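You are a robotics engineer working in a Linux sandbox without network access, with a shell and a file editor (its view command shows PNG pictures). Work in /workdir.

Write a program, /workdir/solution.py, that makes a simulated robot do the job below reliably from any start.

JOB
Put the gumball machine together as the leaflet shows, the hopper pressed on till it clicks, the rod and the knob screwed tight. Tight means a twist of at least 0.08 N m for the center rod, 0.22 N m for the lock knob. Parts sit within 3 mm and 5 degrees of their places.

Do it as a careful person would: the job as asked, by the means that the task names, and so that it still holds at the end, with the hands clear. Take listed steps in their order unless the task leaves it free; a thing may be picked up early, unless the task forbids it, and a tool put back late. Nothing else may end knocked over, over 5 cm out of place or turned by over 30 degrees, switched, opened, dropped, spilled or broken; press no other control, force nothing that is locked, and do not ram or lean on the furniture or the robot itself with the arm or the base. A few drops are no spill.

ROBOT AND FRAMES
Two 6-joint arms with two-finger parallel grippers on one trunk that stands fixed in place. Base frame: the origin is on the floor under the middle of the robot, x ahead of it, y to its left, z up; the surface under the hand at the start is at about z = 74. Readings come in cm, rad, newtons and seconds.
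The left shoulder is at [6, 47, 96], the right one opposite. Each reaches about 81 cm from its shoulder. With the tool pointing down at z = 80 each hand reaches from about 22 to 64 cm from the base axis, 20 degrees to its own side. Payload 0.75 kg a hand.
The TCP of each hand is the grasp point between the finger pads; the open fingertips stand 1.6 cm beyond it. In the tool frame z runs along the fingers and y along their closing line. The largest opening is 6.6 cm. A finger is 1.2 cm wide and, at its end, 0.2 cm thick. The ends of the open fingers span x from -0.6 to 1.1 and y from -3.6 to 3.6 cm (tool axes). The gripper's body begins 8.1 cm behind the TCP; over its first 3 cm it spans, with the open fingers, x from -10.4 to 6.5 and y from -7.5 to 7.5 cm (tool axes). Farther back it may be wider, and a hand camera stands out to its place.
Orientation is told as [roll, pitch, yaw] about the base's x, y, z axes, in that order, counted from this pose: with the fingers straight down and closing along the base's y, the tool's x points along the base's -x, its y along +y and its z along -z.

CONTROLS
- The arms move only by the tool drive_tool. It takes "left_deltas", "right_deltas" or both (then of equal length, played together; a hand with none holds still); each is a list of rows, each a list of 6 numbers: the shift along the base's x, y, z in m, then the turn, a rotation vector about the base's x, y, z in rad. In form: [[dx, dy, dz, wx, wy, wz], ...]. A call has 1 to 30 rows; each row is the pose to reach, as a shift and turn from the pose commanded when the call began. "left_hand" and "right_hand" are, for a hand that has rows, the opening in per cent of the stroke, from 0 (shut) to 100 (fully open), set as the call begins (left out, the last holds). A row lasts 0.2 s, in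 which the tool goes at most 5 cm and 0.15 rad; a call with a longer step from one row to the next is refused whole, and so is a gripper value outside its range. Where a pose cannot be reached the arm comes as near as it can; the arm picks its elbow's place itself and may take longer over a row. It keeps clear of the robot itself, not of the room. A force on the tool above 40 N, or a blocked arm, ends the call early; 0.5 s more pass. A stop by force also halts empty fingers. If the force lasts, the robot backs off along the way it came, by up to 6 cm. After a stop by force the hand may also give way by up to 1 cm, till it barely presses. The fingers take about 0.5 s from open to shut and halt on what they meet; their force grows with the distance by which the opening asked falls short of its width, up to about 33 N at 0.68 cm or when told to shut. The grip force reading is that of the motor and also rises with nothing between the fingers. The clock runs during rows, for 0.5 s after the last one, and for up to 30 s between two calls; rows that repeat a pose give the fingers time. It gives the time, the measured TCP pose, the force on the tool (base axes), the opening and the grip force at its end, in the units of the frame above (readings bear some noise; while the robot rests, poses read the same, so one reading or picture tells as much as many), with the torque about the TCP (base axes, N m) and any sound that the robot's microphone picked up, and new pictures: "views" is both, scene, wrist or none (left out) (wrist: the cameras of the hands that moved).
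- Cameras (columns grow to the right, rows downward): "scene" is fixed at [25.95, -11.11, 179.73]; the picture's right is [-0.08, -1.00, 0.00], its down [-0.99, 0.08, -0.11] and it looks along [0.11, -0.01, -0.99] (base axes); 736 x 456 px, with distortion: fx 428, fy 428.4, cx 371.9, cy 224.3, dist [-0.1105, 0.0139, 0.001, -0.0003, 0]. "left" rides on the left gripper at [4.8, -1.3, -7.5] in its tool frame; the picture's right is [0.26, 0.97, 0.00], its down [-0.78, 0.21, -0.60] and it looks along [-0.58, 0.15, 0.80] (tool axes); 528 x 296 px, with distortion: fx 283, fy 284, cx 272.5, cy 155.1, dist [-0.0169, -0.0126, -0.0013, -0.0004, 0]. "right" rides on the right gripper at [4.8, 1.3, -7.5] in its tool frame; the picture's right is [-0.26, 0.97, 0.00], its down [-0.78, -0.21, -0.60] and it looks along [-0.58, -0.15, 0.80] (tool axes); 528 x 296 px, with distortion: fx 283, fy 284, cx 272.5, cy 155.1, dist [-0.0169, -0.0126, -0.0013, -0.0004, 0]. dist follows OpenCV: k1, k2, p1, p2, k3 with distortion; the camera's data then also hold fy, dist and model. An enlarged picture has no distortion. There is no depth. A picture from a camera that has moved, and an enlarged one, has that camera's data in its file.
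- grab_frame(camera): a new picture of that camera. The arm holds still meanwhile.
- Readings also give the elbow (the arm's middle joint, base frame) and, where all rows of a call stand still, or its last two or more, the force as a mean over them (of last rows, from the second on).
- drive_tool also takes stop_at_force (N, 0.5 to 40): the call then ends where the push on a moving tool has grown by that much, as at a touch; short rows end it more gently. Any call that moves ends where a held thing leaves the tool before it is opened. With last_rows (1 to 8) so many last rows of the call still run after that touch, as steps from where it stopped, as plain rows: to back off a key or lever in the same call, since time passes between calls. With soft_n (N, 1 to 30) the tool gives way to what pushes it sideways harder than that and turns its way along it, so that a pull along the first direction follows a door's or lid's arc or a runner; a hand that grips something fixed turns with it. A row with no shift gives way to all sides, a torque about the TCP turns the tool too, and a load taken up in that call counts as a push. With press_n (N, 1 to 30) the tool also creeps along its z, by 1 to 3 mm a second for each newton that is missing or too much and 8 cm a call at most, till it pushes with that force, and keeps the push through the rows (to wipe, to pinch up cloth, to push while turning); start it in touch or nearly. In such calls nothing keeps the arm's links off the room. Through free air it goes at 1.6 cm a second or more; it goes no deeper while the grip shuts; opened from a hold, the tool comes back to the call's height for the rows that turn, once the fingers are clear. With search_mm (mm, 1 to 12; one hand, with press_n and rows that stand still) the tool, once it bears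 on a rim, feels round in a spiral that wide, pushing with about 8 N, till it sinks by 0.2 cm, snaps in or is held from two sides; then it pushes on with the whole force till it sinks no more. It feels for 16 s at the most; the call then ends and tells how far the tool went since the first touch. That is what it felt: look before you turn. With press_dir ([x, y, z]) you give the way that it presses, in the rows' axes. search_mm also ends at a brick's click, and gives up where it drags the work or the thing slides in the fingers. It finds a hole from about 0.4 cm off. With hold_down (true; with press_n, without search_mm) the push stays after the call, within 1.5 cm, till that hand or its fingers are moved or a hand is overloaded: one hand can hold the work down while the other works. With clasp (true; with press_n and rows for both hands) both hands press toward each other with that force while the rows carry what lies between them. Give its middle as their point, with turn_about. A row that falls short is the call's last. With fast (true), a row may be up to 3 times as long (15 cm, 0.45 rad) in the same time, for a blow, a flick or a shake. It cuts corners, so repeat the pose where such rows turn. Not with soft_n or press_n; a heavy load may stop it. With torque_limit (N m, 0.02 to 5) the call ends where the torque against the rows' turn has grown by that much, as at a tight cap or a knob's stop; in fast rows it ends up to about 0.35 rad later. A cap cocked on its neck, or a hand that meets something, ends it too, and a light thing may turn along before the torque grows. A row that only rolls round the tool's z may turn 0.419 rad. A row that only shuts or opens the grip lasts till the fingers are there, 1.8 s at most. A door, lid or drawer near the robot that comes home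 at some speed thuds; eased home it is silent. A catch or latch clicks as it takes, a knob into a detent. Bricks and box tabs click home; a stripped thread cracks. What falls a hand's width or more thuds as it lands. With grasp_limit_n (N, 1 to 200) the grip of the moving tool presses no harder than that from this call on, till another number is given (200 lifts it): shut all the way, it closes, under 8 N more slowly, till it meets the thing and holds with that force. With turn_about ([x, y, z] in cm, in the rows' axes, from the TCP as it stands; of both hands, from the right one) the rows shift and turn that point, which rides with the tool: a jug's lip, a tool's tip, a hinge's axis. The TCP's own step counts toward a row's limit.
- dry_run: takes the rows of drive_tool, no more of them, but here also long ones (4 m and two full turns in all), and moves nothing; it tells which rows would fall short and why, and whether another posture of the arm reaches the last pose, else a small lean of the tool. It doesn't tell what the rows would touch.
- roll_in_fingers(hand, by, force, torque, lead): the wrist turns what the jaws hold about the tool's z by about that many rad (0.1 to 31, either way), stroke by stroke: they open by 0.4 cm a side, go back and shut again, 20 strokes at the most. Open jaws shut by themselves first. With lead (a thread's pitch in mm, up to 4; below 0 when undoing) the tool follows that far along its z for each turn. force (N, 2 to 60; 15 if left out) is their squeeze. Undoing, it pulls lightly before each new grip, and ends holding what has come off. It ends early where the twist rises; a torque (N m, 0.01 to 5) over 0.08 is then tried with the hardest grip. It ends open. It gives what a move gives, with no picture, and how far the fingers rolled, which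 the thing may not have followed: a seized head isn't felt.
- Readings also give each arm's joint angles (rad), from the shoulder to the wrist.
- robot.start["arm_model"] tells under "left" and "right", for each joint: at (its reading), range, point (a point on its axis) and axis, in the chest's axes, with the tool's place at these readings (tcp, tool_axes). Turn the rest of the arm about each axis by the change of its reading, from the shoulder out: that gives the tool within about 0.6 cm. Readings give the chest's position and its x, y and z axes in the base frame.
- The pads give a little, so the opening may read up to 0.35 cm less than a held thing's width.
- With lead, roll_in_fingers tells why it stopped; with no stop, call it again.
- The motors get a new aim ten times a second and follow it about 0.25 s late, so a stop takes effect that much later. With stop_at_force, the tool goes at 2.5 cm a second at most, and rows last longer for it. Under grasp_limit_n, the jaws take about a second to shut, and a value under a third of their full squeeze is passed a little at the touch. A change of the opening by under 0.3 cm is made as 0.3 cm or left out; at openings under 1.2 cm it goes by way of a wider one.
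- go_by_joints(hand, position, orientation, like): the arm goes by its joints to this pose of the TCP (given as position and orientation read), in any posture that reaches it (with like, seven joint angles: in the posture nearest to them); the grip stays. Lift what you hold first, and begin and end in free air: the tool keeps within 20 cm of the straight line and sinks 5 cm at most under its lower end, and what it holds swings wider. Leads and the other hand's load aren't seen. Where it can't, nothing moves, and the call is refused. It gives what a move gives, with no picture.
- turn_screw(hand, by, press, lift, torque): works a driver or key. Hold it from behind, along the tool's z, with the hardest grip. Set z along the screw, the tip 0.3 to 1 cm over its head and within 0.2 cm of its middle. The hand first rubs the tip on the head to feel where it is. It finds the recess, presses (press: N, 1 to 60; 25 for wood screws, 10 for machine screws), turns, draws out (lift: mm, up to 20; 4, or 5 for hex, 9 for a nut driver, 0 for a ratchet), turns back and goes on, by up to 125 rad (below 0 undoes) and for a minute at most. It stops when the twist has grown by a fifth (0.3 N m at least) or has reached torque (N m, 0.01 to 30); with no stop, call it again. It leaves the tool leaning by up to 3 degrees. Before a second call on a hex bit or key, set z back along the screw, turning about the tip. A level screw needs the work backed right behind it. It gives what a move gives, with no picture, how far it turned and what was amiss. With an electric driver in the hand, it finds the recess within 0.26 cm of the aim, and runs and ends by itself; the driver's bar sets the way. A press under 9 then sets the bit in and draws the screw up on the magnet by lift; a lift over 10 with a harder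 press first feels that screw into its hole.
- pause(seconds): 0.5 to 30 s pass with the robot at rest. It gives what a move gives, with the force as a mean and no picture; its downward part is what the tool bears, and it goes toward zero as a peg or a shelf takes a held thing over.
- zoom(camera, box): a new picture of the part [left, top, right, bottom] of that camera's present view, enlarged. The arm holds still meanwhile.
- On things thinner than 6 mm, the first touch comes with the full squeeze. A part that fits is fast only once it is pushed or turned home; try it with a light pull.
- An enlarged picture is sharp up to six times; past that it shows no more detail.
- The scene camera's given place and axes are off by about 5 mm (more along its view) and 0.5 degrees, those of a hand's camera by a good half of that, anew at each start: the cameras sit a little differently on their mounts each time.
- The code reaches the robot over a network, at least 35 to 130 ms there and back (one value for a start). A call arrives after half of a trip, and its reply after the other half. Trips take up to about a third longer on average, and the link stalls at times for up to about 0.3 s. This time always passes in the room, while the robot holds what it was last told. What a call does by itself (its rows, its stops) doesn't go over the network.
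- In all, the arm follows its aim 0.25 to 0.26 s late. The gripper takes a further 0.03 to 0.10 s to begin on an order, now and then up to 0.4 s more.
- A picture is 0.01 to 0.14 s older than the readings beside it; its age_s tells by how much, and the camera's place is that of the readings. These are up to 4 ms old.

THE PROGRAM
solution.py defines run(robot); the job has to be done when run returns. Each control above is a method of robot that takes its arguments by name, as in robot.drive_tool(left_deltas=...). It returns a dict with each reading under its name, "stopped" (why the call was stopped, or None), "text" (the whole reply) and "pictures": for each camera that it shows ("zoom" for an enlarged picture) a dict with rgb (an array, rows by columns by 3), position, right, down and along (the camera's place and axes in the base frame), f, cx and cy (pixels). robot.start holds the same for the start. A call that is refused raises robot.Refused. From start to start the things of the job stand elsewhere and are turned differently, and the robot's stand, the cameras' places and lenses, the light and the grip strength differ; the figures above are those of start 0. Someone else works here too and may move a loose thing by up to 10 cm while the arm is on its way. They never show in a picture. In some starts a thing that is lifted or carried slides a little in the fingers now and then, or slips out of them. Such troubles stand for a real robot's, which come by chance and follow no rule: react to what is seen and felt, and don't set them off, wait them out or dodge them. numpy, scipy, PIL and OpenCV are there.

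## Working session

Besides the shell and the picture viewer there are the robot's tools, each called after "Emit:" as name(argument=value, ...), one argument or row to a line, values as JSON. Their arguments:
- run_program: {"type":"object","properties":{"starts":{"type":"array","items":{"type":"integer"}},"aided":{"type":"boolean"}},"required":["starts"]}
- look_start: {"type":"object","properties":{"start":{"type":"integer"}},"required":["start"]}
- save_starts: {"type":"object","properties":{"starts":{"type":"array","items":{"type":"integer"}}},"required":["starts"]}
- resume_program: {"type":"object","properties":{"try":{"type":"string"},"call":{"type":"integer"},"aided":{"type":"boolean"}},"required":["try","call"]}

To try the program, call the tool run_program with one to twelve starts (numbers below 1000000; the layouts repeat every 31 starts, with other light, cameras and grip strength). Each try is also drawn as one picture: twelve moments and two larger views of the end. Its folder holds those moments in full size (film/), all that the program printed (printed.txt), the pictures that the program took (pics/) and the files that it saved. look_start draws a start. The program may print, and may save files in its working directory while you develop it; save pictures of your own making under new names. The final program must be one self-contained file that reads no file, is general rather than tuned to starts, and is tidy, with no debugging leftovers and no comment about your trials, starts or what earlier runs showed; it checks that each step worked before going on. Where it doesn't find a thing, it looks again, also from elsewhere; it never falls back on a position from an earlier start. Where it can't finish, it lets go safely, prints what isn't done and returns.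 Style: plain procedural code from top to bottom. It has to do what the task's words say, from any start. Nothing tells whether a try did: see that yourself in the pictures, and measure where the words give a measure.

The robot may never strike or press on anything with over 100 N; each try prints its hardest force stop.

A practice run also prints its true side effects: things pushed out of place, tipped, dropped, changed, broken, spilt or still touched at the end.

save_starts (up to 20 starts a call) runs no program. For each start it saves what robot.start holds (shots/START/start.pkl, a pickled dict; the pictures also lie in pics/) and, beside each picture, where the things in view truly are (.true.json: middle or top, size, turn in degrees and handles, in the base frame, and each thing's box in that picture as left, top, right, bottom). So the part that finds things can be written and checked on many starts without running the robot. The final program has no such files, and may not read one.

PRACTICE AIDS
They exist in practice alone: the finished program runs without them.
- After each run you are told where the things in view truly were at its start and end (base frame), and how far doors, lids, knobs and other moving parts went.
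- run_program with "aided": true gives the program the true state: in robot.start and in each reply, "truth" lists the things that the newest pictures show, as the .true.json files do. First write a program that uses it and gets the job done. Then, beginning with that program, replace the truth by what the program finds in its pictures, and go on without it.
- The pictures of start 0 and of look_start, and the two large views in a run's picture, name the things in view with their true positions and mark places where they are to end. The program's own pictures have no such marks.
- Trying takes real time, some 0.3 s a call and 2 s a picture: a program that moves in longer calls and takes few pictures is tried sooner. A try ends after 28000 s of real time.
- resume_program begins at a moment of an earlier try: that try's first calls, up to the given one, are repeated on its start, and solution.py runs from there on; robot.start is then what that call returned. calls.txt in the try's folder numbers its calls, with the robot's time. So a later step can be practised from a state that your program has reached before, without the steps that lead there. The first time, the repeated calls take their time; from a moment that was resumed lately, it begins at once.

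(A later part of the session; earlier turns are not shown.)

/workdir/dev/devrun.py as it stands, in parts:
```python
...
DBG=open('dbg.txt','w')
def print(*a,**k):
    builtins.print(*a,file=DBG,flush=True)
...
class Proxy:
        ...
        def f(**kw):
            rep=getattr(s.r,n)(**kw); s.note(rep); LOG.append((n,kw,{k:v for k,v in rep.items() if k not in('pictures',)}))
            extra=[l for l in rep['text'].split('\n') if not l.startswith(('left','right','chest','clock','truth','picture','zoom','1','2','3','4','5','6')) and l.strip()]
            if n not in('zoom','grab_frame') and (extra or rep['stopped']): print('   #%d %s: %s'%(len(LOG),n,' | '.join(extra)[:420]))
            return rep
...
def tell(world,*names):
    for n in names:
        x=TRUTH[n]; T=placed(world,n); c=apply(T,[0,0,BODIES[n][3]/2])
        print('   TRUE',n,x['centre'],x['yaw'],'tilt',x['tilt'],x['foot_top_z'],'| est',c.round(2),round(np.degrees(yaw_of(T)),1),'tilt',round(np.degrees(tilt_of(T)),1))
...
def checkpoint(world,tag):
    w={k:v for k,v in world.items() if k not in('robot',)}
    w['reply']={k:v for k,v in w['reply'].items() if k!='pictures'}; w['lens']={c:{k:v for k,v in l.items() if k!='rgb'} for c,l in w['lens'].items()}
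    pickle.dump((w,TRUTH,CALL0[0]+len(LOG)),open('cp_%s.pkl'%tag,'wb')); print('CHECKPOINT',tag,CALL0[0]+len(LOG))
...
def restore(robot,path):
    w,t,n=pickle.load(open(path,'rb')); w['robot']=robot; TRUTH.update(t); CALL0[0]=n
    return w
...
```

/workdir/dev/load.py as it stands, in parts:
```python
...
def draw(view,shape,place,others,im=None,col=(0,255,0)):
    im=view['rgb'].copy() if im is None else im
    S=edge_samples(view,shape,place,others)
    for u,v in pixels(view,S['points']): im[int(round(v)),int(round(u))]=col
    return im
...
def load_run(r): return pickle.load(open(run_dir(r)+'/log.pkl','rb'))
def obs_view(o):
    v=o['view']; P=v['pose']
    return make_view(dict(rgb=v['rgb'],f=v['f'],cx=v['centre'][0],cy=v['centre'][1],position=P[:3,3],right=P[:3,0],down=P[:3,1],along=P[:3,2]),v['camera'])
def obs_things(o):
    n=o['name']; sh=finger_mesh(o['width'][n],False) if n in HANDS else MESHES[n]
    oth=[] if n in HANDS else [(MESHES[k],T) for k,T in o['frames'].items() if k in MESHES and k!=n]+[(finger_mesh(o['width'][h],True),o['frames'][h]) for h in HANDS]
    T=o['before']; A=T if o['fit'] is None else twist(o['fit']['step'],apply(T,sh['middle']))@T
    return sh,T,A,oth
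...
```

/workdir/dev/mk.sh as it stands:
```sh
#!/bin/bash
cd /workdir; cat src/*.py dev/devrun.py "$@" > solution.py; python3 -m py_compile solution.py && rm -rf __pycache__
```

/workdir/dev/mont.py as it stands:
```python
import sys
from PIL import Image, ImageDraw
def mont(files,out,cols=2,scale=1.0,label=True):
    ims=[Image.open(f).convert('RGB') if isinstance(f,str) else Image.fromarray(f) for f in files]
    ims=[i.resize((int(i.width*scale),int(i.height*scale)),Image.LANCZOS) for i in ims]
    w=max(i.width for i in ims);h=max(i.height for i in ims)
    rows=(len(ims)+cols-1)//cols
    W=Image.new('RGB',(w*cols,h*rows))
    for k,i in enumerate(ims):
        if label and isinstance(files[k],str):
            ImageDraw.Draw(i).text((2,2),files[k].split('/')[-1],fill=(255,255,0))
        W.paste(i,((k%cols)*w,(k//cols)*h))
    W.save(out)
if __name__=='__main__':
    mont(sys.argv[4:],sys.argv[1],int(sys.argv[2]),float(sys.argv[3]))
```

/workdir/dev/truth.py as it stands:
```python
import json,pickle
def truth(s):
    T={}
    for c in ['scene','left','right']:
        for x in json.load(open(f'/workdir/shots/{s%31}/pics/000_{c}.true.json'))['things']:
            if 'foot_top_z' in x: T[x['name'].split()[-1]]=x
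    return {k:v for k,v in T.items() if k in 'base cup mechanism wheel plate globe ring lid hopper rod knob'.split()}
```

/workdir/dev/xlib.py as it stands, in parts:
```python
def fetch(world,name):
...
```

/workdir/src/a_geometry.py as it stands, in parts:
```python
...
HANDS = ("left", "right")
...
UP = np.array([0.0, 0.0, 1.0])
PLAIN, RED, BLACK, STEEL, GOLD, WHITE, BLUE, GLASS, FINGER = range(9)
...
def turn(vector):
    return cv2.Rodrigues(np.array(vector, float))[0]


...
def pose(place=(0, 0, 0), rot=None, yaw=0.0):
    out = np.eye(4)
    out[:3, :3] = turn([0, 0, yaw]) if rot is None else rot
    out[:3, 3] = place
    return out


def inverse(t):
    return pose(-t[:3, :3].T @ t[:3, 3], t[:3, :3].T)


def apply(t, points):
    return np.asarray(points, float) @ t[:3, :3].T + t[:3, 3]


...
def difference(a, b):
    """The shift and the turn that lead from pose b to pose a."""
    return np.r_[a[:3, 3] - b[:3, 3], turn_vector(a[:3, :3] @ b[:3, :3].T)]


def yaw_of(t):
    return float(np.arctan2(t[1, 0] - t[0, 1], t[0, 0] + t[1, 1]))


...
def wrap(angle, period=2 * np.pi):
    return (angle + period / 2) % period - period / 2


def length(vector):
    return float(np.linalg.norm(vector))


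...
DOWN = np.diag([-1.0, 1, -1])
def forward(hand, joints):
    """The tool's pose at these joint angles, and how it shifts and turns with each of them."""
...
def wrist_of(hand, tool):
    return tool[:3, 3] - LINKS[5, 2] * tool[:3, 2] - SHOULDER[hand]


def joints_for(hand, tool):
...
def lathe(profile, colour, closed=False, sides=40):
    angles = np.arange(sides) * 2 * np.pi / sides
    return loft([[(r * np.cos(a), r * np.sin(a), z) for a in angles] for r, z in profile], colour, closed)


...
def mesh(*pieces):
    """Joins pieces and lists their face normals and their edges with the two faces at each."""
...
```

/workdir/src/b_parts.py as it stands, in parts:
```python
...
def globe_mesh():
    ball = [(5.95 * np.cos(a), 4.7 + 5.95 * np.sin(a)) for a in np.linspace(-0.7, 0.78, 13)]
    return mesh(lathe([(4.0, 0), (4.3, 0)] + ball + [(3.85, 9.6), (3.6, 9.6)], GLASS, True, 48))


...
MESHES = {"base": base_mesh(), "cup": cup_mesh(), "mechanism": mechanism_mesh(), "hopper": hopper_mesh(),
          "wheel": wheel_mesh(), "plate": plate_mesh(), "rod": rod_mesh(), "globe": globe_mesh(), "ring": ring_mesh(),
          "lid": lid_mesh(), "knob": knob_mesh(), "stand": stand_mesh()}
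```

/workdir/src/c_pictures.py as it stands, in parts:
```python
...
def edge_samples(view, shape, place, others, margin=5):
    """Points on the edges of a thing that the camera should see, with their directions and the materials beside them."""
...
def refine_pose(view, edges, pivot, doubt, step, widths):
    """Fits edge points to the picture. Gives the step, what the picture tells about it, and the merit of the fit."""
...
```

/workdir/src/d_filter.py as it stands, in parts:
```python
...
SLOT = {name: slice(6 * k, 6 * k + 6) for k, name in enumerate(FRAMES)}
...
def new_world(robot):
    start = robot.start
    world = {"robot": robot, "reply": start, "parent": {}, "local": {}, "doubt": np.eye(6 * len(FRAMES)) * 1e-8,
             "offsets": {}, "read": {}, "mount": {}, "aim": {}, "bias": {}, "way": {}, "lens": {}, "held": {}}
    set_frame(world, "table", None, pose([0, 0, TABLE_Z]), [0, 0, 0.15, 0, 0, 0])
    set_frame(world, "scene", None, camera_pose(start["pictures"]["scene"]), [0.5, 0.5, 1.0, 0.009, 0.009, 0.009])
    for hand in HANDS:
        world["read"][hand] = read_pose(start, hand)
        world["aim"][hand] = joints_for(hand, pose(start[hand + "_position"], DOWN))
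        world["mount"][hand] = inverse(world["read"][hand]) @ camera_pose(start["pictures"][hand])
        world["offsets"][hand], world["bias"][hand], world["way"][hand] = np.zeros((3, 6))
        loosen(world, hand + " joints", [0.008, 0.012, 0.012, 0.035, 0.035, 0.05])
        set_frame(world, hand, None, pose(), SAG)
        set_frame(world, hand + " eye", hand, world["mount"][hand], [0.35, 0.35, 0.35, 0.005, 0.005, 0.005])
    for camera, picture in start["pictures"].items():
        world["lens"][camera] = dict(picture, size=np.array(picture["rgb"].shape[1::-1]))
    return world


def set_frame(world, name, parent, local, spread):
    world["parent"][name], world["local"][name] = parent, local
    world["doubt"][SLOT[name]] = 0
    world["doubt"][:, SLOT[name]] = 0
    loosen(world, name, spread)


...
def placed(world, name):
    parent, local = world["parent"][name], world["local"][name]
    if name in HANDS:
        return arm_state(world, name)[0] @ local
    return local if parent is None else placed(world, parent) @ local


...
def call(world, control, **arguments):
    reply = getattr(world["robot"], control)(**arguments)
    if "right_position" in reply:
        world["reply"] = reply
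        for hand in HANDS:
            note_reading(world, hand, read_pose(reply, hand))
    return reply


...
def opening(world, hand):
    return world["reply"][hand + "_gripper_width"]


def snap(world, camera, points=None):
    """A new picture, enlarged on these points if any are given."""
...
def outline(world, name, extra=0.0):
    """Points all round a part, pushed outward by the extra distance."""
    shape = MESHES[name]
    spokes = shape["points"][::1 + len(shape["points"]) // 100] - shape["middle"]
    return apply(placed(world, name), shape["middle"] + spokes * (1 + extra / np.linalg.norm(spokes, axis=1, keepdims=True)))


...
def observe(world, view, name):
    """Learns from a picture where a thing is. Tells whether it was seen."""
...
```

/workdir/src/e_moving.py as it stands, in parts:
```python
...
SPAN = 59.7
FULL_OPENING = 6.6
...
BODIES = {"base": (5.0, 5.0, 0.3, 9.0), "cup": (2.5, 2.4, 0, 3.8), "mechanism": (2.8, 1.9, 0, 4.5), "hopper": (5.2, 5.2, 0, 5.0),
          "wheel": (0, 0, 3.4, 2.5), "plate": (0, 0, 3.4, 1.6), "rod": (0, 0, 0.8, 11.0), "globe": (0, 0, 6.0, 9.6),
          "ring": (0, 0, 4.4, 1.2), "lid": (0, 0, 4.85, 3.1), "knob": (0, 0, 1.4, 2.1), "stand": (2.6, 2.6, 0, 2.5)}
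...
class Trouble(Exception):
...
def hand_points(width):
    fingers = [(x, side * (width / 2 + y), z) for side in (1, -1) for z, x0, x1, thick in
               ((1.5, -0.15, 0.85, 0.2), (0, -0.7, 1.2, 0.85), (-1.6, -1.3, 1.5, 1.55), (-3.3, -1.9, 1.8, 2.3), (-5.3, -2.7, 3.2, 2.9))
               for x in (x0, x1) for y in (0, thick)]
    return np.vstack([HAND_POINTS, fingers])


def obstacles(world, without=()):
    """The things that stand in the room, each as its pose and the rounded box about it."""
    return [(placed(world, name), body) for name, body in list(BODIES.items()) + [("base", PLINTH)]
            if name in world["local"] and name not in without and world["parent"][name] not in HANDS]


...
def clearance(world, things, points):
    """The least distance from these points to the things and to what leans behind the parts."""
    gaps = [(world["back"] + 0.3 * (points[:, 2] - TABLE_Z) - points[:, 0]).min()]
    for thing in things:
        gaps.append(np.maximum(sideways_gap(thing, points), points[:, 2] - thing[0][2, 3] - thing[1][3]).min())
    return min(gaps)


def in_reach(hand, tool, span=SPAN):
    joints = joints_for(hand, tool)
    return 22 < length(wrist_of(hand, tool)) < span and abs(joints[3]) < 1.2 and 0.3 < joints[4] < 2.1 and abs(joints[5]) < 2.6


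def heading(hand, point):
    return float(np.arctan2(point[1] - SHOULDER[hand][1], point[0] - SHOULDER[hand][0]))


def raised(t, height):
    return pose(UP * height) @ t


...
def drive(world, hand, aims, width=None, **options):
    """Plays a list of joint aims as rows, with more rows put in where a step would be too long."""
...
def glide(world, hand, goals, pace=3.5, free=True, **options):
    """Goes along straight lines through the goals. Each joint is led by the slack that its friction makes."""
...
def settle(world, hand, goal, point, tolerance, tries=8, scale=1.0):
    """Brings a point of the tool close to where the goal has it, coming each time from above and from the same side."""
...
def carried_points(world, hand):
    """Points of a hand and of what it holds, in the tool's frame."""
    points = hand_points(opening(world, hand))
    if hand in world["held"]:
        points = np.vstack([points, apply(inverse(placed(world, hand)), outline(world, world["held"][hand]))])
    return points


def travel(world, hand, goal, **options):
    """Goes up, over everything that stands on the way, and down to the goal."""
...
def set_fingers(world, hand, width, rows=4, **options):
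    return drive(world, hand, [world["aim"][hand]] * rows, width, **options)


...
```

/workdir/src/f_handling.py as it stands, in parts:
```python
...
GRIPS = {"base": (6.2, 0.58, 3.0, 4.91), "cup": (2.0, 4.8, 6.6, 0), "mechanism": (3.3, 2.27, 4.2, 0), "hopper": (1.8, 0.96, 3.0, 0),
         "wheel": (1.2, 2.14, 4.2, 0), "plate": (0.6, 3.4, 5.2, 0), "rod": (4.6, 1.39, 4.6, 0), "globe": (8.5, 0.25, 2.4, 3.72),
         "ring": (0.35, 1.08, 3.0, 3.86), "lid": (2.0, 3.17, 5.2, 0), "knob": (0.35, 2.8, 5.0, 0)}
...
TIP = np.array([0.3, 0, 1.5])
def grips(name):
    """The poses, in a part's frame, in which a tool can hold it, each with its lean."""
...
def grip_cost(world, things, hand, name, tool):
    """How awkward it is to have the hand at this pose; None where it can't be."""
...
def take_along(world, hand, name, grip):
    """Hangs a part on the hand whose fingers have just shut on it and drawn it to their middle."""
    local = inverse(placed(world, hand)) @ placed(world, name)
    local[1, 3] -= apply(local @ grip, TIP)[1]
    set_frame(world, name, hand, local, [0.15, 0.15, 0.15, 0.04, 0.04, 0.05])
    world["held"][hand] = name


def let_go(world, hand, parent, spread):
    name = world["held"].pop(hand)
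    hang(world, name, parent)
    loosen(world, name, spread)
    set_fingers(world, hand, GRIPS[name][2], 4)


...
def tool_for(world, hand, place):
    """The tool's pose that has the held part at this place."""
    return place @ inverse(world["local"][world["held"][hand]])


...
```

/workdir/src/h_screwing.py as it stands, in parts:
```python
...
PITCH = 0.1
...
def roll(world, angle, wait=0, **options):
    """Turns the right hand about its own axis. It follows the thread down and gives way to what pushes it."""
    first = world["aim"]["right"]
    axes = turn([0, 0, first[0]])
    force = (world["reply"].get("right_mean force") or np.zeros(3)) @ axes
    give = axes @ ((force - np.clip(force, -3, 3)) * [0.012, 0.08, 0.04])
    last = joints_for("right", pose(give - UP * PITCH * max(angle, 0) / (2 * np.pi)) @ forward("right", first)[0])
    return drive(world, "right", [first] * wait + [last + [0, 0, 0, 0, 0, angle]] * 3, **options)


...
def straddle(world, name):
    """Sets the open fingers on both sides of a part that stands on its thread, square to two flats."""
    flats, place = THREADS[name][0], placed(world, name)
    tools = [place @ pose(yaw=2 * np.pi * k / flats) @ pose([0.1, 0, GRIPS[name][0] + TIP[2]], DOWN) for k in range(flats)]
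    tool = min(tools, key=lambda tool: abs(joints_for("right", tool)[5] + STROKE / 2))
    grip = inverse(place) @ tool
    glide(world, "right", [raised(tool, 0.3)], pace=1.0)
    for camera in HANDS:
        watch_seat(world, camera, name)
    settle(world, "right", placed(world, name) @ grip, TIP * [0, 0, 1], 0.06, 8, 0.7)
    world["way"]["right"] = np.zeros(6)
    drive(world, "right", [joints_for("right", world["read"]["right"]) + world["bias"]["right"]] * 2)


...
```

View /tmp/a.png

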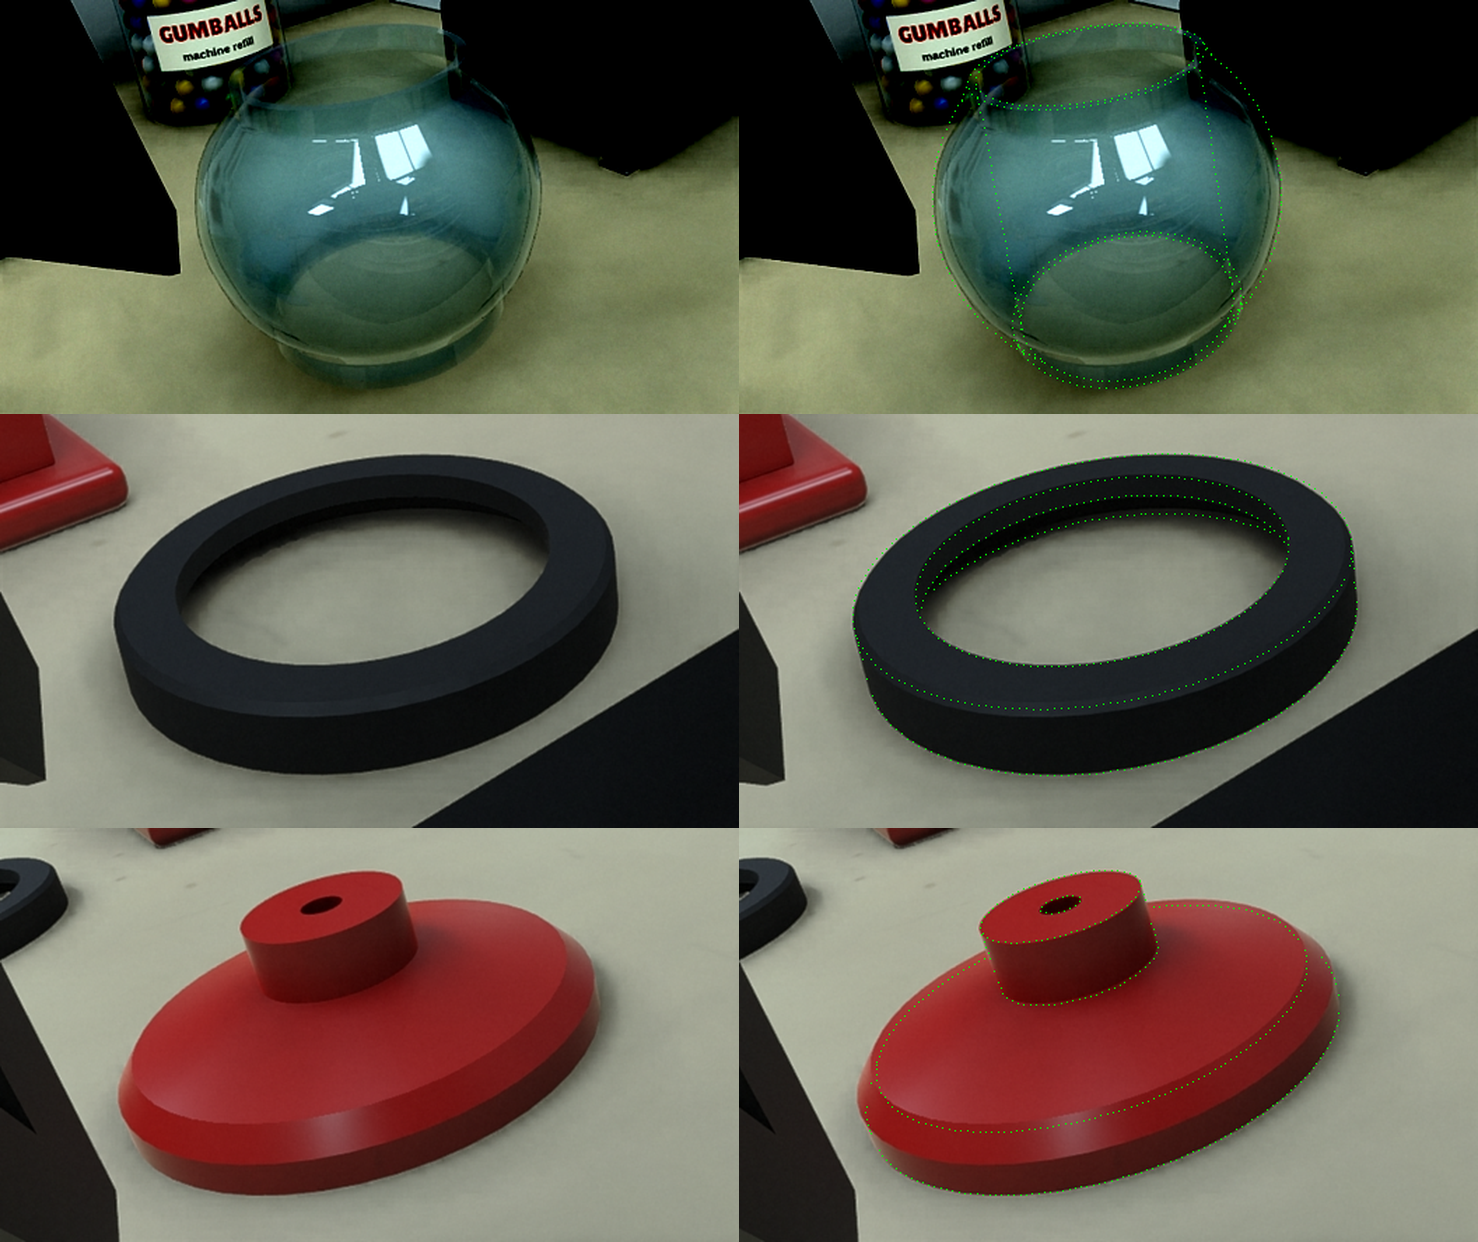

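```bash
cd /workdir; cat > /tmp/q.py <<'E'
from load import *
from scipy.optimize import minimize
O=[load_run('033')['obs'][1]]+[o for o in load_run('032')['obs'] if o['name']=='globe'][1:4]
V=[(obs_view(o),)+obs_things(o)[2:] for o in O]
def gm(p):
    h0,h1,R,zc,b=p
    zs=np.linspace(h0,h1,14); ball=[(R*np.sqrt(max(1-((z-zc)/b)**2,0)),z) for z in zs]
    return mesh(lathe([(4.0,h0),(4.0,0),(4.3,0),(4.3,h0)]+ball[1:-1]+[(3.85,h1),(3.85,9.6),(3.6,9.6),(3.6,h1)],GLASS,False,48))
def cost(p):
    sh=gm(p); m=[]
    for v,A,oth in V:
        e=edge_samples(v,sh,A,oth); f=refine_pose(v,e,apply(A,sh['middle']),np.diag([.03,.03,.01,.002,.002,.002])**2,np.zeros(6),(2,1.5)); m.append(f['merit'])
    return -np.mean(m)
best=np.array([1.2,8.6,5.95,4.8,5.2]); c=cost(best); print(c)
for it in range(3):
  for k in range(5):
    for d in np.array([-.3,-.15,-.07,.07,.15,.3])*(.4 if k==2 else 1):
        p=best.copy(); p[k]+=d; cc=cost(p)
        if cc<c: c,best=cc,p
  print(best,c)
sh=gm(best); ims=[]
for v,A,oth in V:
    im=np.clip((v['rgb'].astype(float)-100)*2.,0,255).astype(np.uint8); draw(v,sh,A,oth,im,(255,0,0)); ims.append(im[::-1,::-1].copy())
mont(ims,'/tmp/a.png',2,1.5)
E
dev/py /tmp/q.py
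```

```text
-0.41017267721043915
[0.97 9.12 5.98 4.8  5.13] -0.4363085136638395
[1.04 9.05 5.98 4.8  5.13] -0.43827526331242617
[1.04 9.05 5.98 4.8  5.13] -0.43827526331242617
```

View /tmp/a.png

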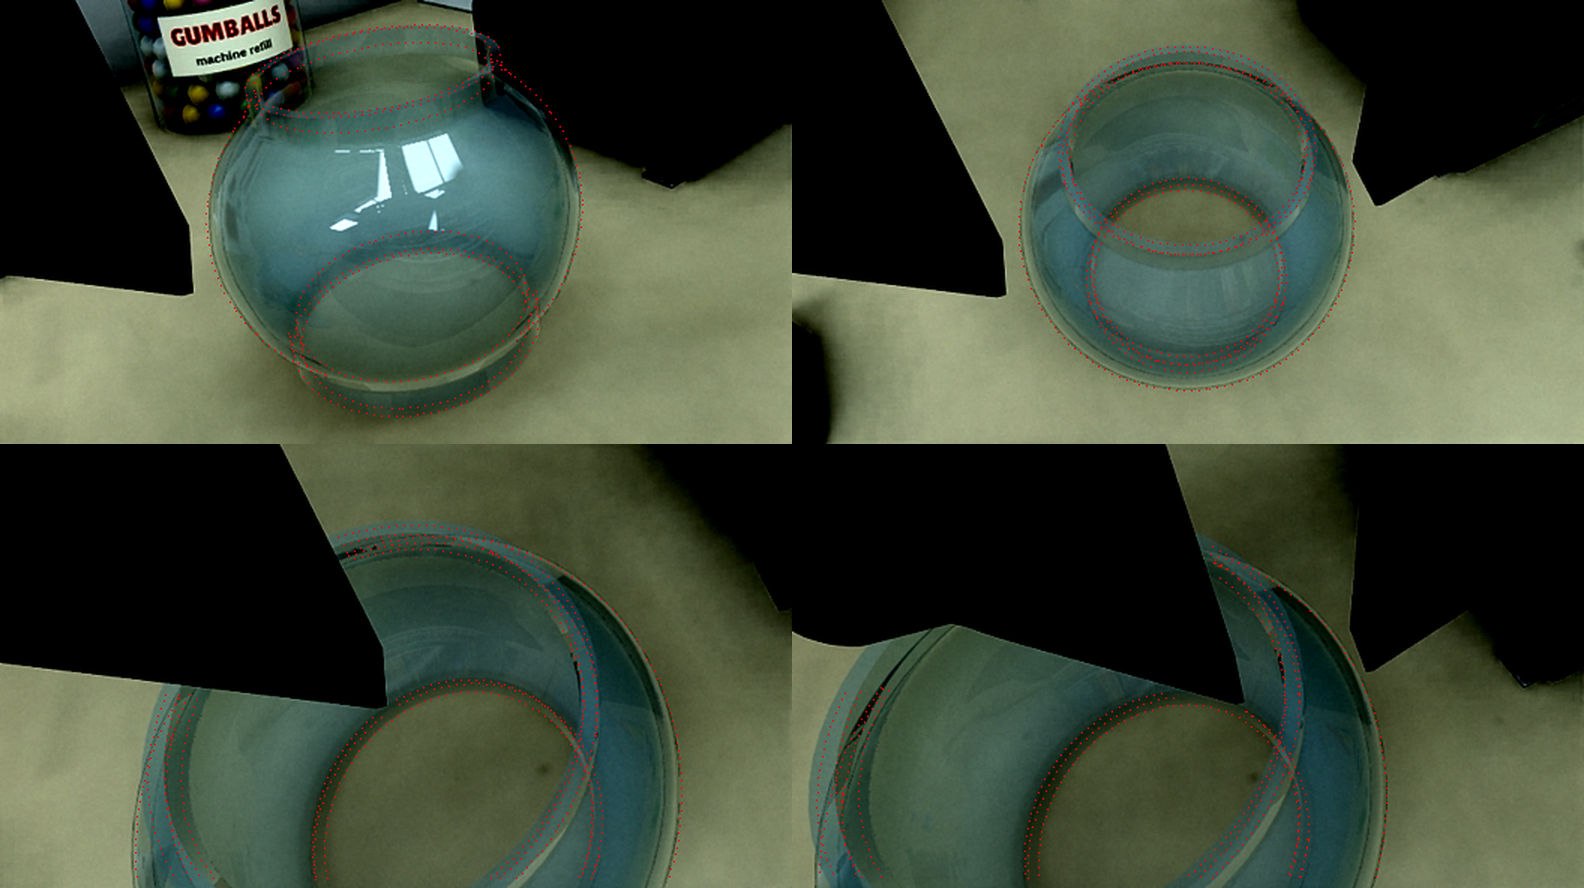

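```bash
cd /workdir; cat > /tmp/q.py <<'E'
from load import *
L=load_run('029')['log']
print({k:v for k,v in L[-1][2].items() if not k.startswith(('left','right','truth','chest','text'))})
import glob
ks=set()
for d in sorted(glob.glob('runs/0[0-3]*/log.pkl')):
    try:
        for n,kw,r in pickle.load(open(d,'rb'))['log']:
            for l in r['text'].split('\n'):
                if l.startswith(('heard','stopped')): ks.add(l[:150])
    except Exception as e: pass
for k in sorted(ks): print(k)
E
dev/py /tmp/q.py
```

```text
{'stopped': None, 'clock': 763.9, 'heard': 'pop'}
heard: pop
heard: snap
heard: thud
stopped in row 1 (right hand): the force on the tool changed by as much as was asked; the commanded pose now lies on the row's line, as far along as t
stopped in row 10 (right hand): the held thing left the tool; the commanded pose is now the measured one
stopped in row 11 (right hand): the held thing left the tool; the commanded pose is now the measured one
stopped in row 5 (right hand): the held thing left the tool; the commanded pose is now the measured one
stopped in row 6 (right hand): the held thing left the tool; the commanded pose is now the measured one
stopped in row 8 (right hand): the torque grew by the amount asked; the commanded pose is now the measured one
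stopped in row 9 (right hand): the held thing left the tool; the commanded pose is now the measured one
stopped: it has come off its thread and is still held
```

```bash
cd /workdir; python3 - <<'E'
import re
def sub(path,a,b):
    s=open(path).read(); assert a in s,(path,a); open(path,'w').write(s.replace(a,b))
sub('src/b_parts.py','''    ball = [(5.95 * np.cos(a), 4.7 + 5.95 * np.sin(a)) for a in np.linspace(-0.7, 0.78, 13)]
    return mesh(lathe([(4.0, 0), (4.3, 0)] + ball + [(3.85, 9.6), (3.6, 9.6)], GLASS, True, 48))''',
'''    ball = [(5.98 * np.cos(a), 4.8 + 4.95 * np.sin(a)) for a in np.linspace(-0.66, 0.74, 12)]
    return mesh(lathe([(4.0, 1.25), (4.0, 0), (4.3, 0), (4.3, 1.25)] + ball + [(3.85, 8.55), (3.85, 9.6), (3.6, 9.6), (3.6, 8.55)],
                      GLASS, sides=48))''')
sub('src/d_filter.py','''    reply = getattr(world["robot"], control)(**arguments)
''','''    reply = getattr(world["robot"], control)(**arguments)
    world["heard"] += " " + str(reply.get("heard") or "")
''')
sub('src/d_filter.py','"lens": {}, "held": {}}','"lens": {}, "held": {}, "heard": ""}')
sub('src/f_handling.py','"globe": (8.5, 0.25, 2.4, 3.72)','"globe": (8.95, 0.3, 2.4, 3.72)')
sub('src/f_handling.py','''    set_frame(world, name, hand, local, [0.15, 0.15, 0.15, 0.04, 0.04, 0.05])
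    world["held"][hand] = name
''','''    set_frame(world, name, hand, local, np.zeros(6))
    world["held"][hand] = name
    loosen_grip(world, hand, 1.5)


def loosen_grip(world, hand, scale):
    """Allows for the held part having slid or swung between the fingers."""
    name = world["held"][hand]
    local, carry = world["local"][name], np.eye(6)
    carry[:3, 3:] = np.cross(np.eye(3), local[:3, 3] - TIP).T
    spread = scale * np.array([0.13, 0.06, 0.13, 0.06 if GRIPS[name][3] else 0.025, 0.05, 0.04])
    change = np.kron(np.eye(2), local[:3, :3].T) @ carry * spread
    world["doubt"][SLOT[name], SLOT[name]] += change @ change.T
''')
sub('src/f_handling.py','''    set_fingers(world, hand, GRIPS[name][2], 4)
''','''    set_fingers(world, hand, GRIPS[name][1] + 1.0, 4, grasp_limit_n=200)
''')
sub('dev/devrun.py',"w['robot']=robot;","w['robot']=robot; w.setdefault('heard','');")
E
cat > src/g_fitting.py <<'E'
# ---------------------------------------------------------------- fitting the parts

# For each part, in the leaflet's order: what it goes on, its place in the base's frame, in how many turns it fits
# there, and how far it slides in. For a screwed part the place is where it stands on the start of its thread.
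SEATS = {"cup": ("base", (0, 0.73, 4.19), 2, 0.55), "mechanism": ("base", (0, -4.91, 4.48), 1, 4.5),
         "hopper": ("base", (0, 0, 8.5), 4, 0.55), "wheel": ("hopper", (0, 0, 9.6), 6, 3.9),
         "plate": ("wheel", (0, 0, 10.5), 3, 1.6), "rod": ("hopper", (0, 0, 12.9), 12, 0.6),
         "globe": ("hopper", (0, 0, 9.6), 12, 1.85), "ring": ("hopper", (0, 0, 18.4), 12, 0.8),
         "lid": ("rod", (0, 0, 19.2), 12, 4.1), "knob": ("rod", (0, 0, 22.6), 12, 0.7)}
ROD_TOP = 23.3


def plan_fitting(world, name, place, any_will_do=False):
    """An upright grip for the right hand on a part at this place, and the seat in the base's frame that goes with it."""
    _, spot, count, _ = SEATS[name]
    base, things, best = placed(world, "base"), obstacles(world, [name]), None
    top = ROD_TOP + 1 if name in ("globe", "ring", "lid", "knob") else spot[2] + 5
    for grip, lean in grips(name):
        if lean:
            break
        here = grip_cost(world, things, "right", name, place @ grip)
        if here is None or best and here > best[0]:
            continue
        for yaw in np.arange(count) * 2 * np.pi / count:
            tool = raised(base @ pose(spot, yaw=yaw) @ grip, top - spot[2])
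            if in_reach("right", tool, SPAN + 1.5):
                cost = here + 0.4 * abs(wrap(yaw_of(tool @ pose(rot=DOWN)) - 0.4)) + 0.1 * max(length(wrist_of("right", tool)) - 57, 0)
                if best is None or cost < best[0]:
                    best = (cost, grip, pose(spot, yaw=yaw))
        if best and any_will_do:
            break
    return best and best[1:]


def seat_pose(world, name, seat):
    """Where a part belongs. One that slides over another is centred on that one."""
    place, host = placed(world, "base") @ seat, placed(world, SEATS[name][0])
    if SEATS[name][0] != "base":
        place[:3, 3] = apply(host, UP * (inverse(host) @ place)[2, 3])
    return place


def off_seat(world, name, seat):
    return difference(placed(world, name), seat_pose(world, name, seat))


def machine(world):
    return ["base"] + [name for name in SEATS if world["parent"][name] in MESHES]


def watch_pose(world, target, way=-np.pi / 2):
    """A pose of the left hand, clear of the right one, whose camera sees this point from the side."""
    things, points = obstacles(world), hand_points(FULL_OPENING)
    other = apply(placed(world, "right"), carried_points(world, "right"))
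    choices = [(abs(wrap(yaw - way)) + distance / 12 + 1.5 * abs(lean - 0.45), yaw, lean, distance)
               for yaw in heading("left", target) + np.linspace(-0.9, 0.9, 13) for lean in (0.75, 0.6, 0.45, 0.3, 0.15)
               for distance in (30, 33, 36, 40, 45)]
    for _, yaw, lean, distance in sorted(choices):
        rot = turn([0, 0, yaw]) @ turn([0, -lean, 0]) @ DOWN
        tool = pose(target - rot @ (world["mount"]["left"][:3, 3] + distance * np.array([-0.62, 0.08, 0.78])), rot)
        spots = apply(tool, points)
        if in_reach("left", tool, SPAN - 1) and clearance(world, things, spots) > 3 and np.linalg.norm(spots[:, None] - other, axis=2).min() > 8:
            return tool
    raise Trouble("the left hand has no place from which to watch")


def watch(world, camera, names):
    """Measures several parts in one picture. Gives the names of those that were seen."""
    view = snap(world, camera, np.vstack([outline(world, name, 0.7) for name in names]))
    return [name for name in names if observe(world, view, name)]


def watch_seat(world, camera, name):
    """Measures a part and those under it in a picture enlarged on the place where they meet."""
    radius = 0.75 * max(BODIES[name][:3]) + 1.8
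    view = snap(world, camera, placed(world, name)[:3, 3] + np.mgrid[-radius:radius:2j, -radius:radius:2j, -3:3:2j].reshape(3, -1).T)
    return [other for other in dict.fromkeys([name] + machine(world)[::-1]) if observe(world, view, other)]


def nudge(world, shift, angle=0.0, wait=0, **options):
    """Shifts the right hand's aim and turns it about its own axis, leaving the lead on each joint as it is."""
    first = world["aim"]["right"]
    last = joints_for("right", pose(shift) @ forward("right", first)[0]) + [0, 0, 0, 0, 0, angle]
    return drive(world, "right", [first] * wait + [last] * 3, **options)


def bring_over(world, name, seat):
    """Carries the held part over the machine and has both hands' cameras measure it there."""
    entry = SEATS[name][3]
    top = max(placed(world, other)[2, 3] + BODIES[other][3] for other in machine(world))
    height = max(entry + 2, top + 1.2 - seat_pose(world, name, seat)[2, 3])
    travel(world, "right", tool_for(world, "right", raised(seat_pose(world, name, seat), height)))
    travel(world, "left", watch_pose(world, seat_pose(world, name, seat)[:3, 3] + UP * entry), width=FULL_OPENING)
    loosen_grip(world, "right", 1.5)
    watch(world, "right", [name] + machine(world)[::-1])
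    watch(world, "left", machine(world) + [name])
    report(world, "over", name, seat)  # DBG


def line_up(world, name, seat, offset):
    """Holds the part just over the mouth of its seat, as exactly as the cameras can tell."""
    goal = lambda gap: tool_for(world, "right", pose(offset + UP * (SEATS[name][3] + gap)) @ seat_pose(world, name, seat))
    glide(world, "right", [goal(1.0)], pace=1.5)
    for attempt in range(5):
        settle(world, "right", goal(0.4), world["local"][name][:3, 3], 0.05)
        loosen_grip(world, "right", 0.15)
        for camera in HANDS:
            watch_seat(world, camera, name)
        report(world, "lined", name, seat)  # DBG
        miss = off_seat(world, name, seat)
        if length(miss[:2] - offset[:2]) < 0.06 + 0.01 * attempt and length(miss[3:]) < 0.025:
            return


def lower(world, name, seat):
    """Lowers the part in short steps until it bears on something. Tells whether that is its seat."""
    start, sent, lag = world["read"]["right"][2, 3], 0.0, 0.0
    while lag < 0.55 and off_seat(world, name, seat)[2] > -0.6:
        on_rod = name == "lid" and sent > 1.2
        nudge(world, -0.35 * UP, **({"grasp_limit_n": 4, "width": 0} if on_rod else {}))
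        sent += 0.35
        lag = sent - start + world["read"]["right"][2, 3]
        print("    low", round(sent, 2), round(lag, 2), (off_seat(world, name, seat)[:3] * 10).round(1), world["reply"]["right_mean force"])  # DBG
    nudge(world, UP * max(lag - 0.15, 0))
    loosen_grip(world, "right", 0.5)
    for camera in HANDS:
        watch_seat(world, camera, name)
    report(world, "lowered", name, seat)  # DBG
    return sits(world, name, seat)


def sits(world, name, seat):
    miss = off_seat(world, name, seat)
    return length(miss[:2]) < 0.28 and abs(miss[2]) < 0.28 and length(miss[3:5]) < 0.07


E
python3 - <<'E'
def sub(path,a,b):
    s=open(path).read(); assert a in s,(path,a); open(path,'w').write(s.replace(a,b))
sub('/workdir/src/h_screwing.py','''    first = world["aim"]["right"]
    axes = turn([0, 0, first[0]])
''','''    axes = turn([0, 0, world["aim"]["right"][0]])
''')
sub('/workdir/src/h_screwing.py','''    last = joints_for("right", pose(give - UP * PITCH * max(angle, 0) / (2 * np.pi)) @ forward("right", first)[0])
    return drive(world, "right", [first] * wait + [last + [0, 0, 0, 0, 0, angle]] * 3, **options)
''','''    return nudge(world, give - UP * PITCH * max(angle, 0) / (2 * np.pi), angle, wait, **options)
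''')
sub('/workdir/src/h_screwing.py','''    glide(world, "right", [raised(tool, 0.3)], pace=1.0)
''','''    set_fingers(world, "right", GRIPS[name][2], 2)
    glide(world, "right", [raised(tool, 0.3)], pace=1.0)
''')
E
cat > dev/xlib4.py <<'E'
def tr(n): x=TRUTH.get(n); return x and (x['centre'],x['yaw'])
def true_w(name):
    if name not in TRUTH or 'base' not in TRUTH: return ''
    x=TRUTH[name]; b=TRUTH['base']; d=np.array(x['centre'])-b['centre']
    return 'TRUE %s foot %.1f yaw %.0f tilt %d'%(d[:2].round(1),x['foot_top_z'][0]-74,x['yaw']-b['yaw'],x['tilt'])
def report(world,tag,name,seat):
    print('  ',tag,name,(off_seat(world,name,seat)*[10,10,10,57,57,57]).round(1),true_w(name),'w',opening(world,'right'))
E
cat > dev/x13.py <<'E'
def main(robot):
    world=restore(robot,'/workdir/dev/cp_g.pkl'); hand='right'
    set_frame(world,'rod','hopper',pose([0,0,3.8],yaw=yaw_of(world['local']['rod'])),[.02,.02,.03,.002,.002,.02])
    for name in ['globe','ring']:
        print('=====',name); seat=fetch(world,name); world['seat']=seat; checkpoint(world,'h'+name)
        bring_over(world,name,seat); line_up(world,name,seat,np.zeros(3)); ok=lower(world,name,seat)
        checkpoint(world,'i'+name)
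        let_go(world,hand,'hopper',[.05,.05,.1,.02,.02,.02]); glide(world,hand,[raised(placed(world,hand),7)],pace=1.5)
        for c in HANDS: watch_seat(world,c,name)
        report(world,'released',name,seat); checkpoint(world,'j'+name)
E
dev/mk.sh dev/xlib.py dev/xlib4.py dev/x13.py
```

```text
(no output)
```

Emit:
resume_program(
  try="032_start8",
  call=669,
  aided=true,
)

```text
start 8: the program ran to its end; ended at 1195 s after 46 calls; force stops 0; side effects: gum globe is still touched; gum globe does not stay where it was left; picture: runs/034_start8/film.png
truly, at the start (base frame, cm): machine base middle [46.7, -16.3, 78.5], turned -91.0 degrees; coin cup middle [35.6, -6.9, 75.9], turned -178.0 degrees; coin mechanism middle [29.0, 11.3, 76.2], turned -101.0 degrees; candy wheel middle [63.8, -5.4, 75.2], turned -75.0 degrees; brush plate middle [53.9, 8.7, 74.8], turned 17.0 degrees; globe middle [56.4, -44.5, 78.8], turned 139.0 degrees; sealing ring middle [32.3, -23.5, 74.6], turned -44.0 degrees; machine lid middle [39.2, -41.7, 75.5], turned 56.0 degrees; hopper middle [41.8, 9.2, 76.5], turned 164.0 degrees; center rod middle [58.3, -27.5, 79.9], turned 90.0 degrees; lock knob middle [60.7, -13.8, 75.0], turned -14.0 degrees
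truly, at the end (base frame, cm): machine base middle [46.8, -16.2, 78.5], turned -92.0 degrees; coin mechanism middle [41.6, -16.2, 80.7], turned -91.0 degrees; candy wheel middle [46.8, -16.3, 84.9], turned -91.0 degrees; brush plate middle [46.6, -16.3, 85.3], turned -92.0 degrees; globe middle [46.7, -16.3, 90.7], turned 150.0 degrees; sealing ring middle [32.3, -23.5, 74.6], turned -44.0 degrees; machine lid middle [39.2, -41.7, 75.5], turned 56.0 degrees; hopper middle [46.8, -16.2, 85.0], turned 89.0 degrees; center rod middle [46.8, -16.2, 91.8], turned 178.0 degrees; lock knob middle [60.7, -13.8, 75.0], turned -14.0 degrees; gumball machine leaflet middle [80.5, -12.8, 87.3], turned -88.0 degrees; price flag middle [68.8, 39.0, 78.8], turned -90.0 degrees; green tray middle [51.6, 44.5, 75.4], turned -90.0 degrees
Traceback (most recent call last):
  File "solution.py", line 1306, in run
    try: main(Proxy(robot))
         ~~~~^^^^^^^^^^^^^^
  File "solution.py", line 1365, in main
    bring_over(world,name,seat); line_up(world,name,seat,np.zeros(3)); ok=lower(world,name,seat)
                                                                          ~~~~~^^^^^^^^^^^^^^^^^
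TypeError: lower() missing 1 required positional argument: 'to'
```

```bash
cd /workdir; grep -v obs runs/034_start8/dbg.txt | cut -c1-190
```

```text
===== globe
   pick miss [-0.7 -0.   0.1 -0.   0.  -0. ]
   width 0.32
   TRUE globe [56.4, -44.8, 82.1] 140.0 tilt 1 [77.2, 87.1] | est [ 56.57 -44.62  82.21] 138.8 tilt 1.4
CHECKPOINT hglobe 686
   over globe [ -2.2   1.2 154.5  -0.3  -0.4   0.4] TRUE [-0.3  0.1] foot 24.7 yaw 242 tilt 1 w 0.32
   lined globe [ 2.  -0.6 20.6  0.1 -0.2  0.3] TRUE [ 0.1 -0.1] foot 11.5 yaw 242 tilt 1 w 0.32
   lined globe [ 1.8 -0.2 23.4 -0.5 -0.3  0.1] TRUE [0.1 0. ] foot 11.9 yaw 242 tilt 1 w 0.32
   lined globe [-0.2 -0.5 22.1 -0.3 -0.2  0.2] TRUE [-0.1 -0.1] foot 11.8 yaw 242 tilt 1 w 0.32
Traceback (most recent call last):
  File "solution.py", line 1306, in run
    try: main(Proxy(robot))
         ~~~~^^^^^^^^^^^^^^
  File "solution.py", line 1365, in main
    bring_over(world,name,seat); line_up(world,name,seat,np.zeros(3)); ok=lower(world,name,seat)
                                                                          ~~~~~^^^^^^^^^^^^^^^^^
TypeError: lower() missing 1 required positional argument: 'to'

cpu 4 calls 46
```

```bash
cd /workdir; head -8 dev/xlib.py > /tmp/f.py; cat /tmp/f.py >> dev/xlib4.py; grep 'obs' runs/034_start8/dbg.txt | cut -c1-100 | sed -n '1,200p' | grep -E 'globe|hopper|base'; dev/mk.sh dev/xlib4.py dev/x13.py; cat > /tmp/q.py <<'E'
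from load import *
L=load_run('034')['log']
for i,(n,kw,r) in list(enumerate(L))[20:]:
    if 'right_position' in r and n=='drive_tool':
        print(i,len(kw.get('right_deltas',[])),np.array(r['right_position']),np.degrees(np.array(r['right_joint angles'])[[0,1,3,4,5,6]]).round(1))
E
dev/py /tmp/q.py
```

```text
   obs0 #3 right globe n691 m0.43 s2 [-0.8  0.1  0.7  0.1  0.1 -0.1]
   obs1 #4 right globe n856 m0.43 s1 [-0.1  0.   0.2  0.1  0.1  0. ]
   obs2 #6 right globe n806 m0.39 s4 [ 0.2  0.7  0.9 -0.   0.  -0.1]
   obs3 #10 right globe n667 m0.40 s1 [-0.   0.1  0.4  0.   0.1  0.1]
   obs4 #16 right globe n620 m0.44 s0 [-0.3  0.1  0.2  0.2  0.4 -0.1]
   obs5 #17 right globe n616 m0.43 s0 [ 0.  -0.   0.  -0.   0.  -0.1]
   obs6 #20 right globe n641 m0.37 s0 [-0.1 -0.2 -0.6 -0.5  0.2  0.2]
   obs10 #20 right hopper n75 m0.48 s2 [-0.  -0.1 -0.4 -0.1  0.1  0. ]
   obs13 #20 right base none
   obs14 #21 left base n153 m0.67 s5 [-2.5 -1.7  0.7 -0.2  0.3 -0.2]
   obs17 #21 left hopper n174 m0.72 s1 [ 0.1  0.1 -0.  -0.1  0.1 -0. ]
   obs21 #21 left globe none
   obs22 #31 left globe n333 m0.40 s8 [ 1.2  0.3 -1.9  0.1 -0.2 -0.1]
   obs26 #31 left hopper n245 m0.53 s1 [-0.  -0.1 -0.1 -0.1  0.  -0.1]
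   obs29 #31 left base n27 m0.76 s1 [-0.   0.2  0.1  0.   0.   0.1]
   obs30 #32 right globe n646 m0.29 s0 [-0.1 -0.1  0.  -0.1  0.   0.2]
   obs34 #32 right hopper n205 m0.38 s1 [-0.  -0.  -0.1 -0.1  0.1 -0.1]
   obs37 #32 right base none
   obs38 #41 left globe n351 m0.43 s2 [ 0.3 -0.3 -0.7 -0.5 -0.1 -0.2]
   obs42 #41 left hopper n265 m0.60 s5 [-0.  -0.1  0.4 -0.1 -0.  -0.1]
   obs45 #41 left base n24 m0.77 s0 [ 0.   0.1  0.  -0.   0.  -0. ]
   obs46 #42 right globe n646 m0.26 s1 [-0.1  0.1  0.   0.1  0.1 -0. ]
   obs50 #42 right hopper n200 m0.39 s1 [-0.  -0.  -0.1 -0.   0.1 -0.1]
   obs53 #42 right base none
   obs54 #45 left globe n347 m0.42 s1 [ 0.  -0.3 -0.3 -0.4 -0.2  0.1]
   obs58 #45 left hopper n255 m0.60 s1 [-0.  -0.   0.1 -0.   0.  -0.1]
   obs61 #45 left base n27 m0.78 s0 [-0.  0.  0. -0.  0.  0.]
   obs62 #46 right globe n628 m0.24 s1 [ 0.   0.2  0.1  0.2  0.  -0.1]
   obs66 #46 right hopper n218 m0.39 s1 [-0.  -0.  -0.1 -0.   0.  -0. ]
   obs69 #46 right base none
21 12 [ 46.77 -20.    96.95] [32.5 27.7 67.8  2.6 85.1 35.3]
22 8 [ 47.01 -20.67  96.41] [31.5 27.5 69.3  3.  83.8 34.7]
23 8 [ 46.72 -20.38  96.07] [32.1 27.7 69.6  2.5 83.7 35.4]
24 8 [ 46.85 -20.18  96.37] [32.1 28.  68.5  2.8 84.3 35.5]
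25 8 [ 47.02 -20.33  96.3 ] [32.  28.1 68.4  2.6 84.2 34.9]
26 8 [ 46.84 -20.25  96.33] [32.1 27.6 69.1  2.7 83.7 35. ]
27 8 [ 46.92 -20.11  96.34] [32.2 28.1 68.3  2.7 84.3 35.1]
28 8 [ 46.87 -20.43  96.32] [31.9 27.6 69.2  2.7 83.8 35. ]
29 8 [ 46.97 -20.34  96.36] [32.  27.9 68.7  2.8 84.1 35. ]
32 8 [ 46.92 -20.26  96.55] [32.1 28.  68.1  2.6 84.8 35.8]
33 8 [ 46.7  -20.43  96.54] [32.  27.6 68.8  2.8 84.7 34.9]
34 8 [ 46.64 -20.25  96.4 ] [32.2 27.5 69.2  2.7 84.2 35.5]
35 8 [ 46.75 -20.41  96.51] [32.  27.3 69.3  2.8 84.  35.3]
36 8 [ 46.75 -20.37  96.52] [31.9 27.6 68.8  3.1 84.5 35.2]
37 8 [ 46.77 -20.35  96.42] [32.  27.7 68.9  2.9 84.3 35.4]
38 8 [ 46.69 -20.22  96.51] [32.2 27.7 68.7  2.8 84.7 35.1]
39 8 [ 46.93 -20.2   96.74] [32.2 27.8 68.1  2.6 84.8 35.4]
42 8 [ 46.8  -20.24  96.54] [31.9 27.5 68.9  3.3 84.2 35. ]
43 8 [ 46.76 -20.28  96.58] [32.  27.5 68.8  3.1 84.3 35.2]
```

Emit:
resume_program(
  try="032_start8",
  call=669,
  aided=true,
)

```text
start 8: the program ran to its end; ended at 1140 s after 17 calls; force stops 0; side effects: gum globe is still touched; picture: runs/035_start8/film.png
truly, at the start (base frame, cm): machine base middle [46.7, -16.3, 78.5], turned -91.0 degrees; coin cup middle [35.6, -6.9, 75.9], turned -178.0 degrees; coin mechanism middle [29.0, 11.3, 76.2], turned -101.0 degrees; candy wheel middle [63.8, -5.4, 75.2], turned -75.0 degrees; brush plate middle [53.9, 8.7, 74.8], turned 17.0 degrees; globe middle [56.4, -44.5, 78.8], turned 139.0 degrees; sealing ring middle [32.3, -23.5, 74.6], turned -44.0 degrees; machine lid middle [39.2, -41.7, 75.5], turned 56.0 degrees; hopper middle [41.8, 9.2, 76.5], turned 164.0 degrees; center rod middle [58.3, -27.5, 79.9], turned 90.0 degrees; lock knob middle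 [60.7, -13.8, 75.0], turned -14.0 degrees
truly, at the end (base frame, cm): machine base middle [46.8, -16.2, 78.5], turned -92.0 degrees; coin mechanism middle [41.6, -16.2, 80.7], turned -91.0 degrees; candy wheel middle [46.8, -16.3, 84.9], turned -91.0 degrees; brush plate middle [46.6, -16.3, 85.3], turned -92.0 degrees; globe middle [56.4, -44.8, 82.2], turned 140.0 degrees; sealing ring middle [32.3, -23.5, 74.6], turned -44.0 degrees; machine lid middle [39.2, -41.7, 75.5], turned 56.0 degrees; hopper middle [46.8, -16.2, 85.0], turned 89.0 degrees; center rod middle [46.8, -16.2, 91.8], turned 178.0 degrees; lock knob middle [60.7, -13.8, 75.0], turned -14.0 degrees; green plug middle [46.7, -61.3, 74.6], turned -90.0 degrees; gumball refill jar middle [82.8, -49.0, 81.5], turned -102.0 degrees; green plug middle [46.7, -71.7, 74.6], turned -90.0 degrees; green lead middle [36.0, -66.5, 74.3]; blue plug middle [46.8, -78.3, 74.6], turned -90.0 degrees; green tray middle [51.6, 44.5, 75.4], turned -90.0 degrees

         ~~~~^^^^^^^^^^^^^^
  File "solution.py", line 1343, in main
    bring_over(world,name,seat); line_up(world,name,seat,np.zeros(3)); ok=lower(world,name,seat)
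    ~~~~~~~~~~^^^^^^^^^^^^^^^^^
  File "solution.py", line 1150, in bring_over
    height = max(entry + 2, top + 1.2 - seat_pose(world, name, seat)[2, 3])
                                        ~~~~~~~~~^^^^^^^^^^^^^^^^^^^
  File "solution.py", line 1096, in seat_pose
    place, host = placed(world, "base") @ seat, placed(world, SEATS[name][0])
                  ~~~~~~~~~~~~~~~~~~~~~~^~~~~~
ValueError: matmul: Input operand 1 does not have enough dimensions (has 0, gufunc core with signature (n?,k),(k,m?)->(n?,m?) requires 1)
```

```bash
cd /workdir; grep -v obs runs/035_start8/dbg.txt | cut -c1-190
```

```text
===== globe
   pick miss [-0.7 -0.3 -0.1  0.   0.  -0. ]
   width 0.32
   TRUE globe [56.4, -44.8, 82.2] 140.0 tilt 1 [77.3, 87.1] | est [ 56.55 -44.67  82.33] 139.5 tilt 1.2
CHECKPOINT hglobe 686

         ~~~~^^^^^^^^^^^^^^
  File "solution.py", line 1343, in main
    bring_over(world,name,seat); line_up(world,name,seat,np.zeros(3)); ok=lower(world,name,seat)
    ~~~~~~~~~~^^^^^^^^^^^^^^^^^
  File "solution.py", line 1150, in bring_over
    height = max(entry + 2, top + 1.2 - seat_pose(world, name, seat)[2, 3])
                                        ~~~~~~~~~^^^^^^^^^^^^^^^^^^^
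  File "solution.py", line 1096, in seat_pose
    place, host = placed(world, "base") @ seat, placed(world, SEATS[name][0])
                  ~~~~~~~~~~~~~~~~~~~~~~^~~~~~
ValueError: matmul: Input operand 1 does not have enough dimensions (has 0, gufunc core with signature (n?,k),(k,m?)->(n?,m?) requires 1)

cpu 1 calls 17
```

```bash
cd /workdir; echo "    return seat" >> dev/xlib4.py; tail -4 dev/xlib4.py; dev/mk.sh dev/xlib4.py dev/x13.py
```

```text
        plan=plan_fitting(world,name,placed(world,name))
    grip,seat=plan
    assert pick(world,name,'right',grip); tell(world,name)
    return seat
```

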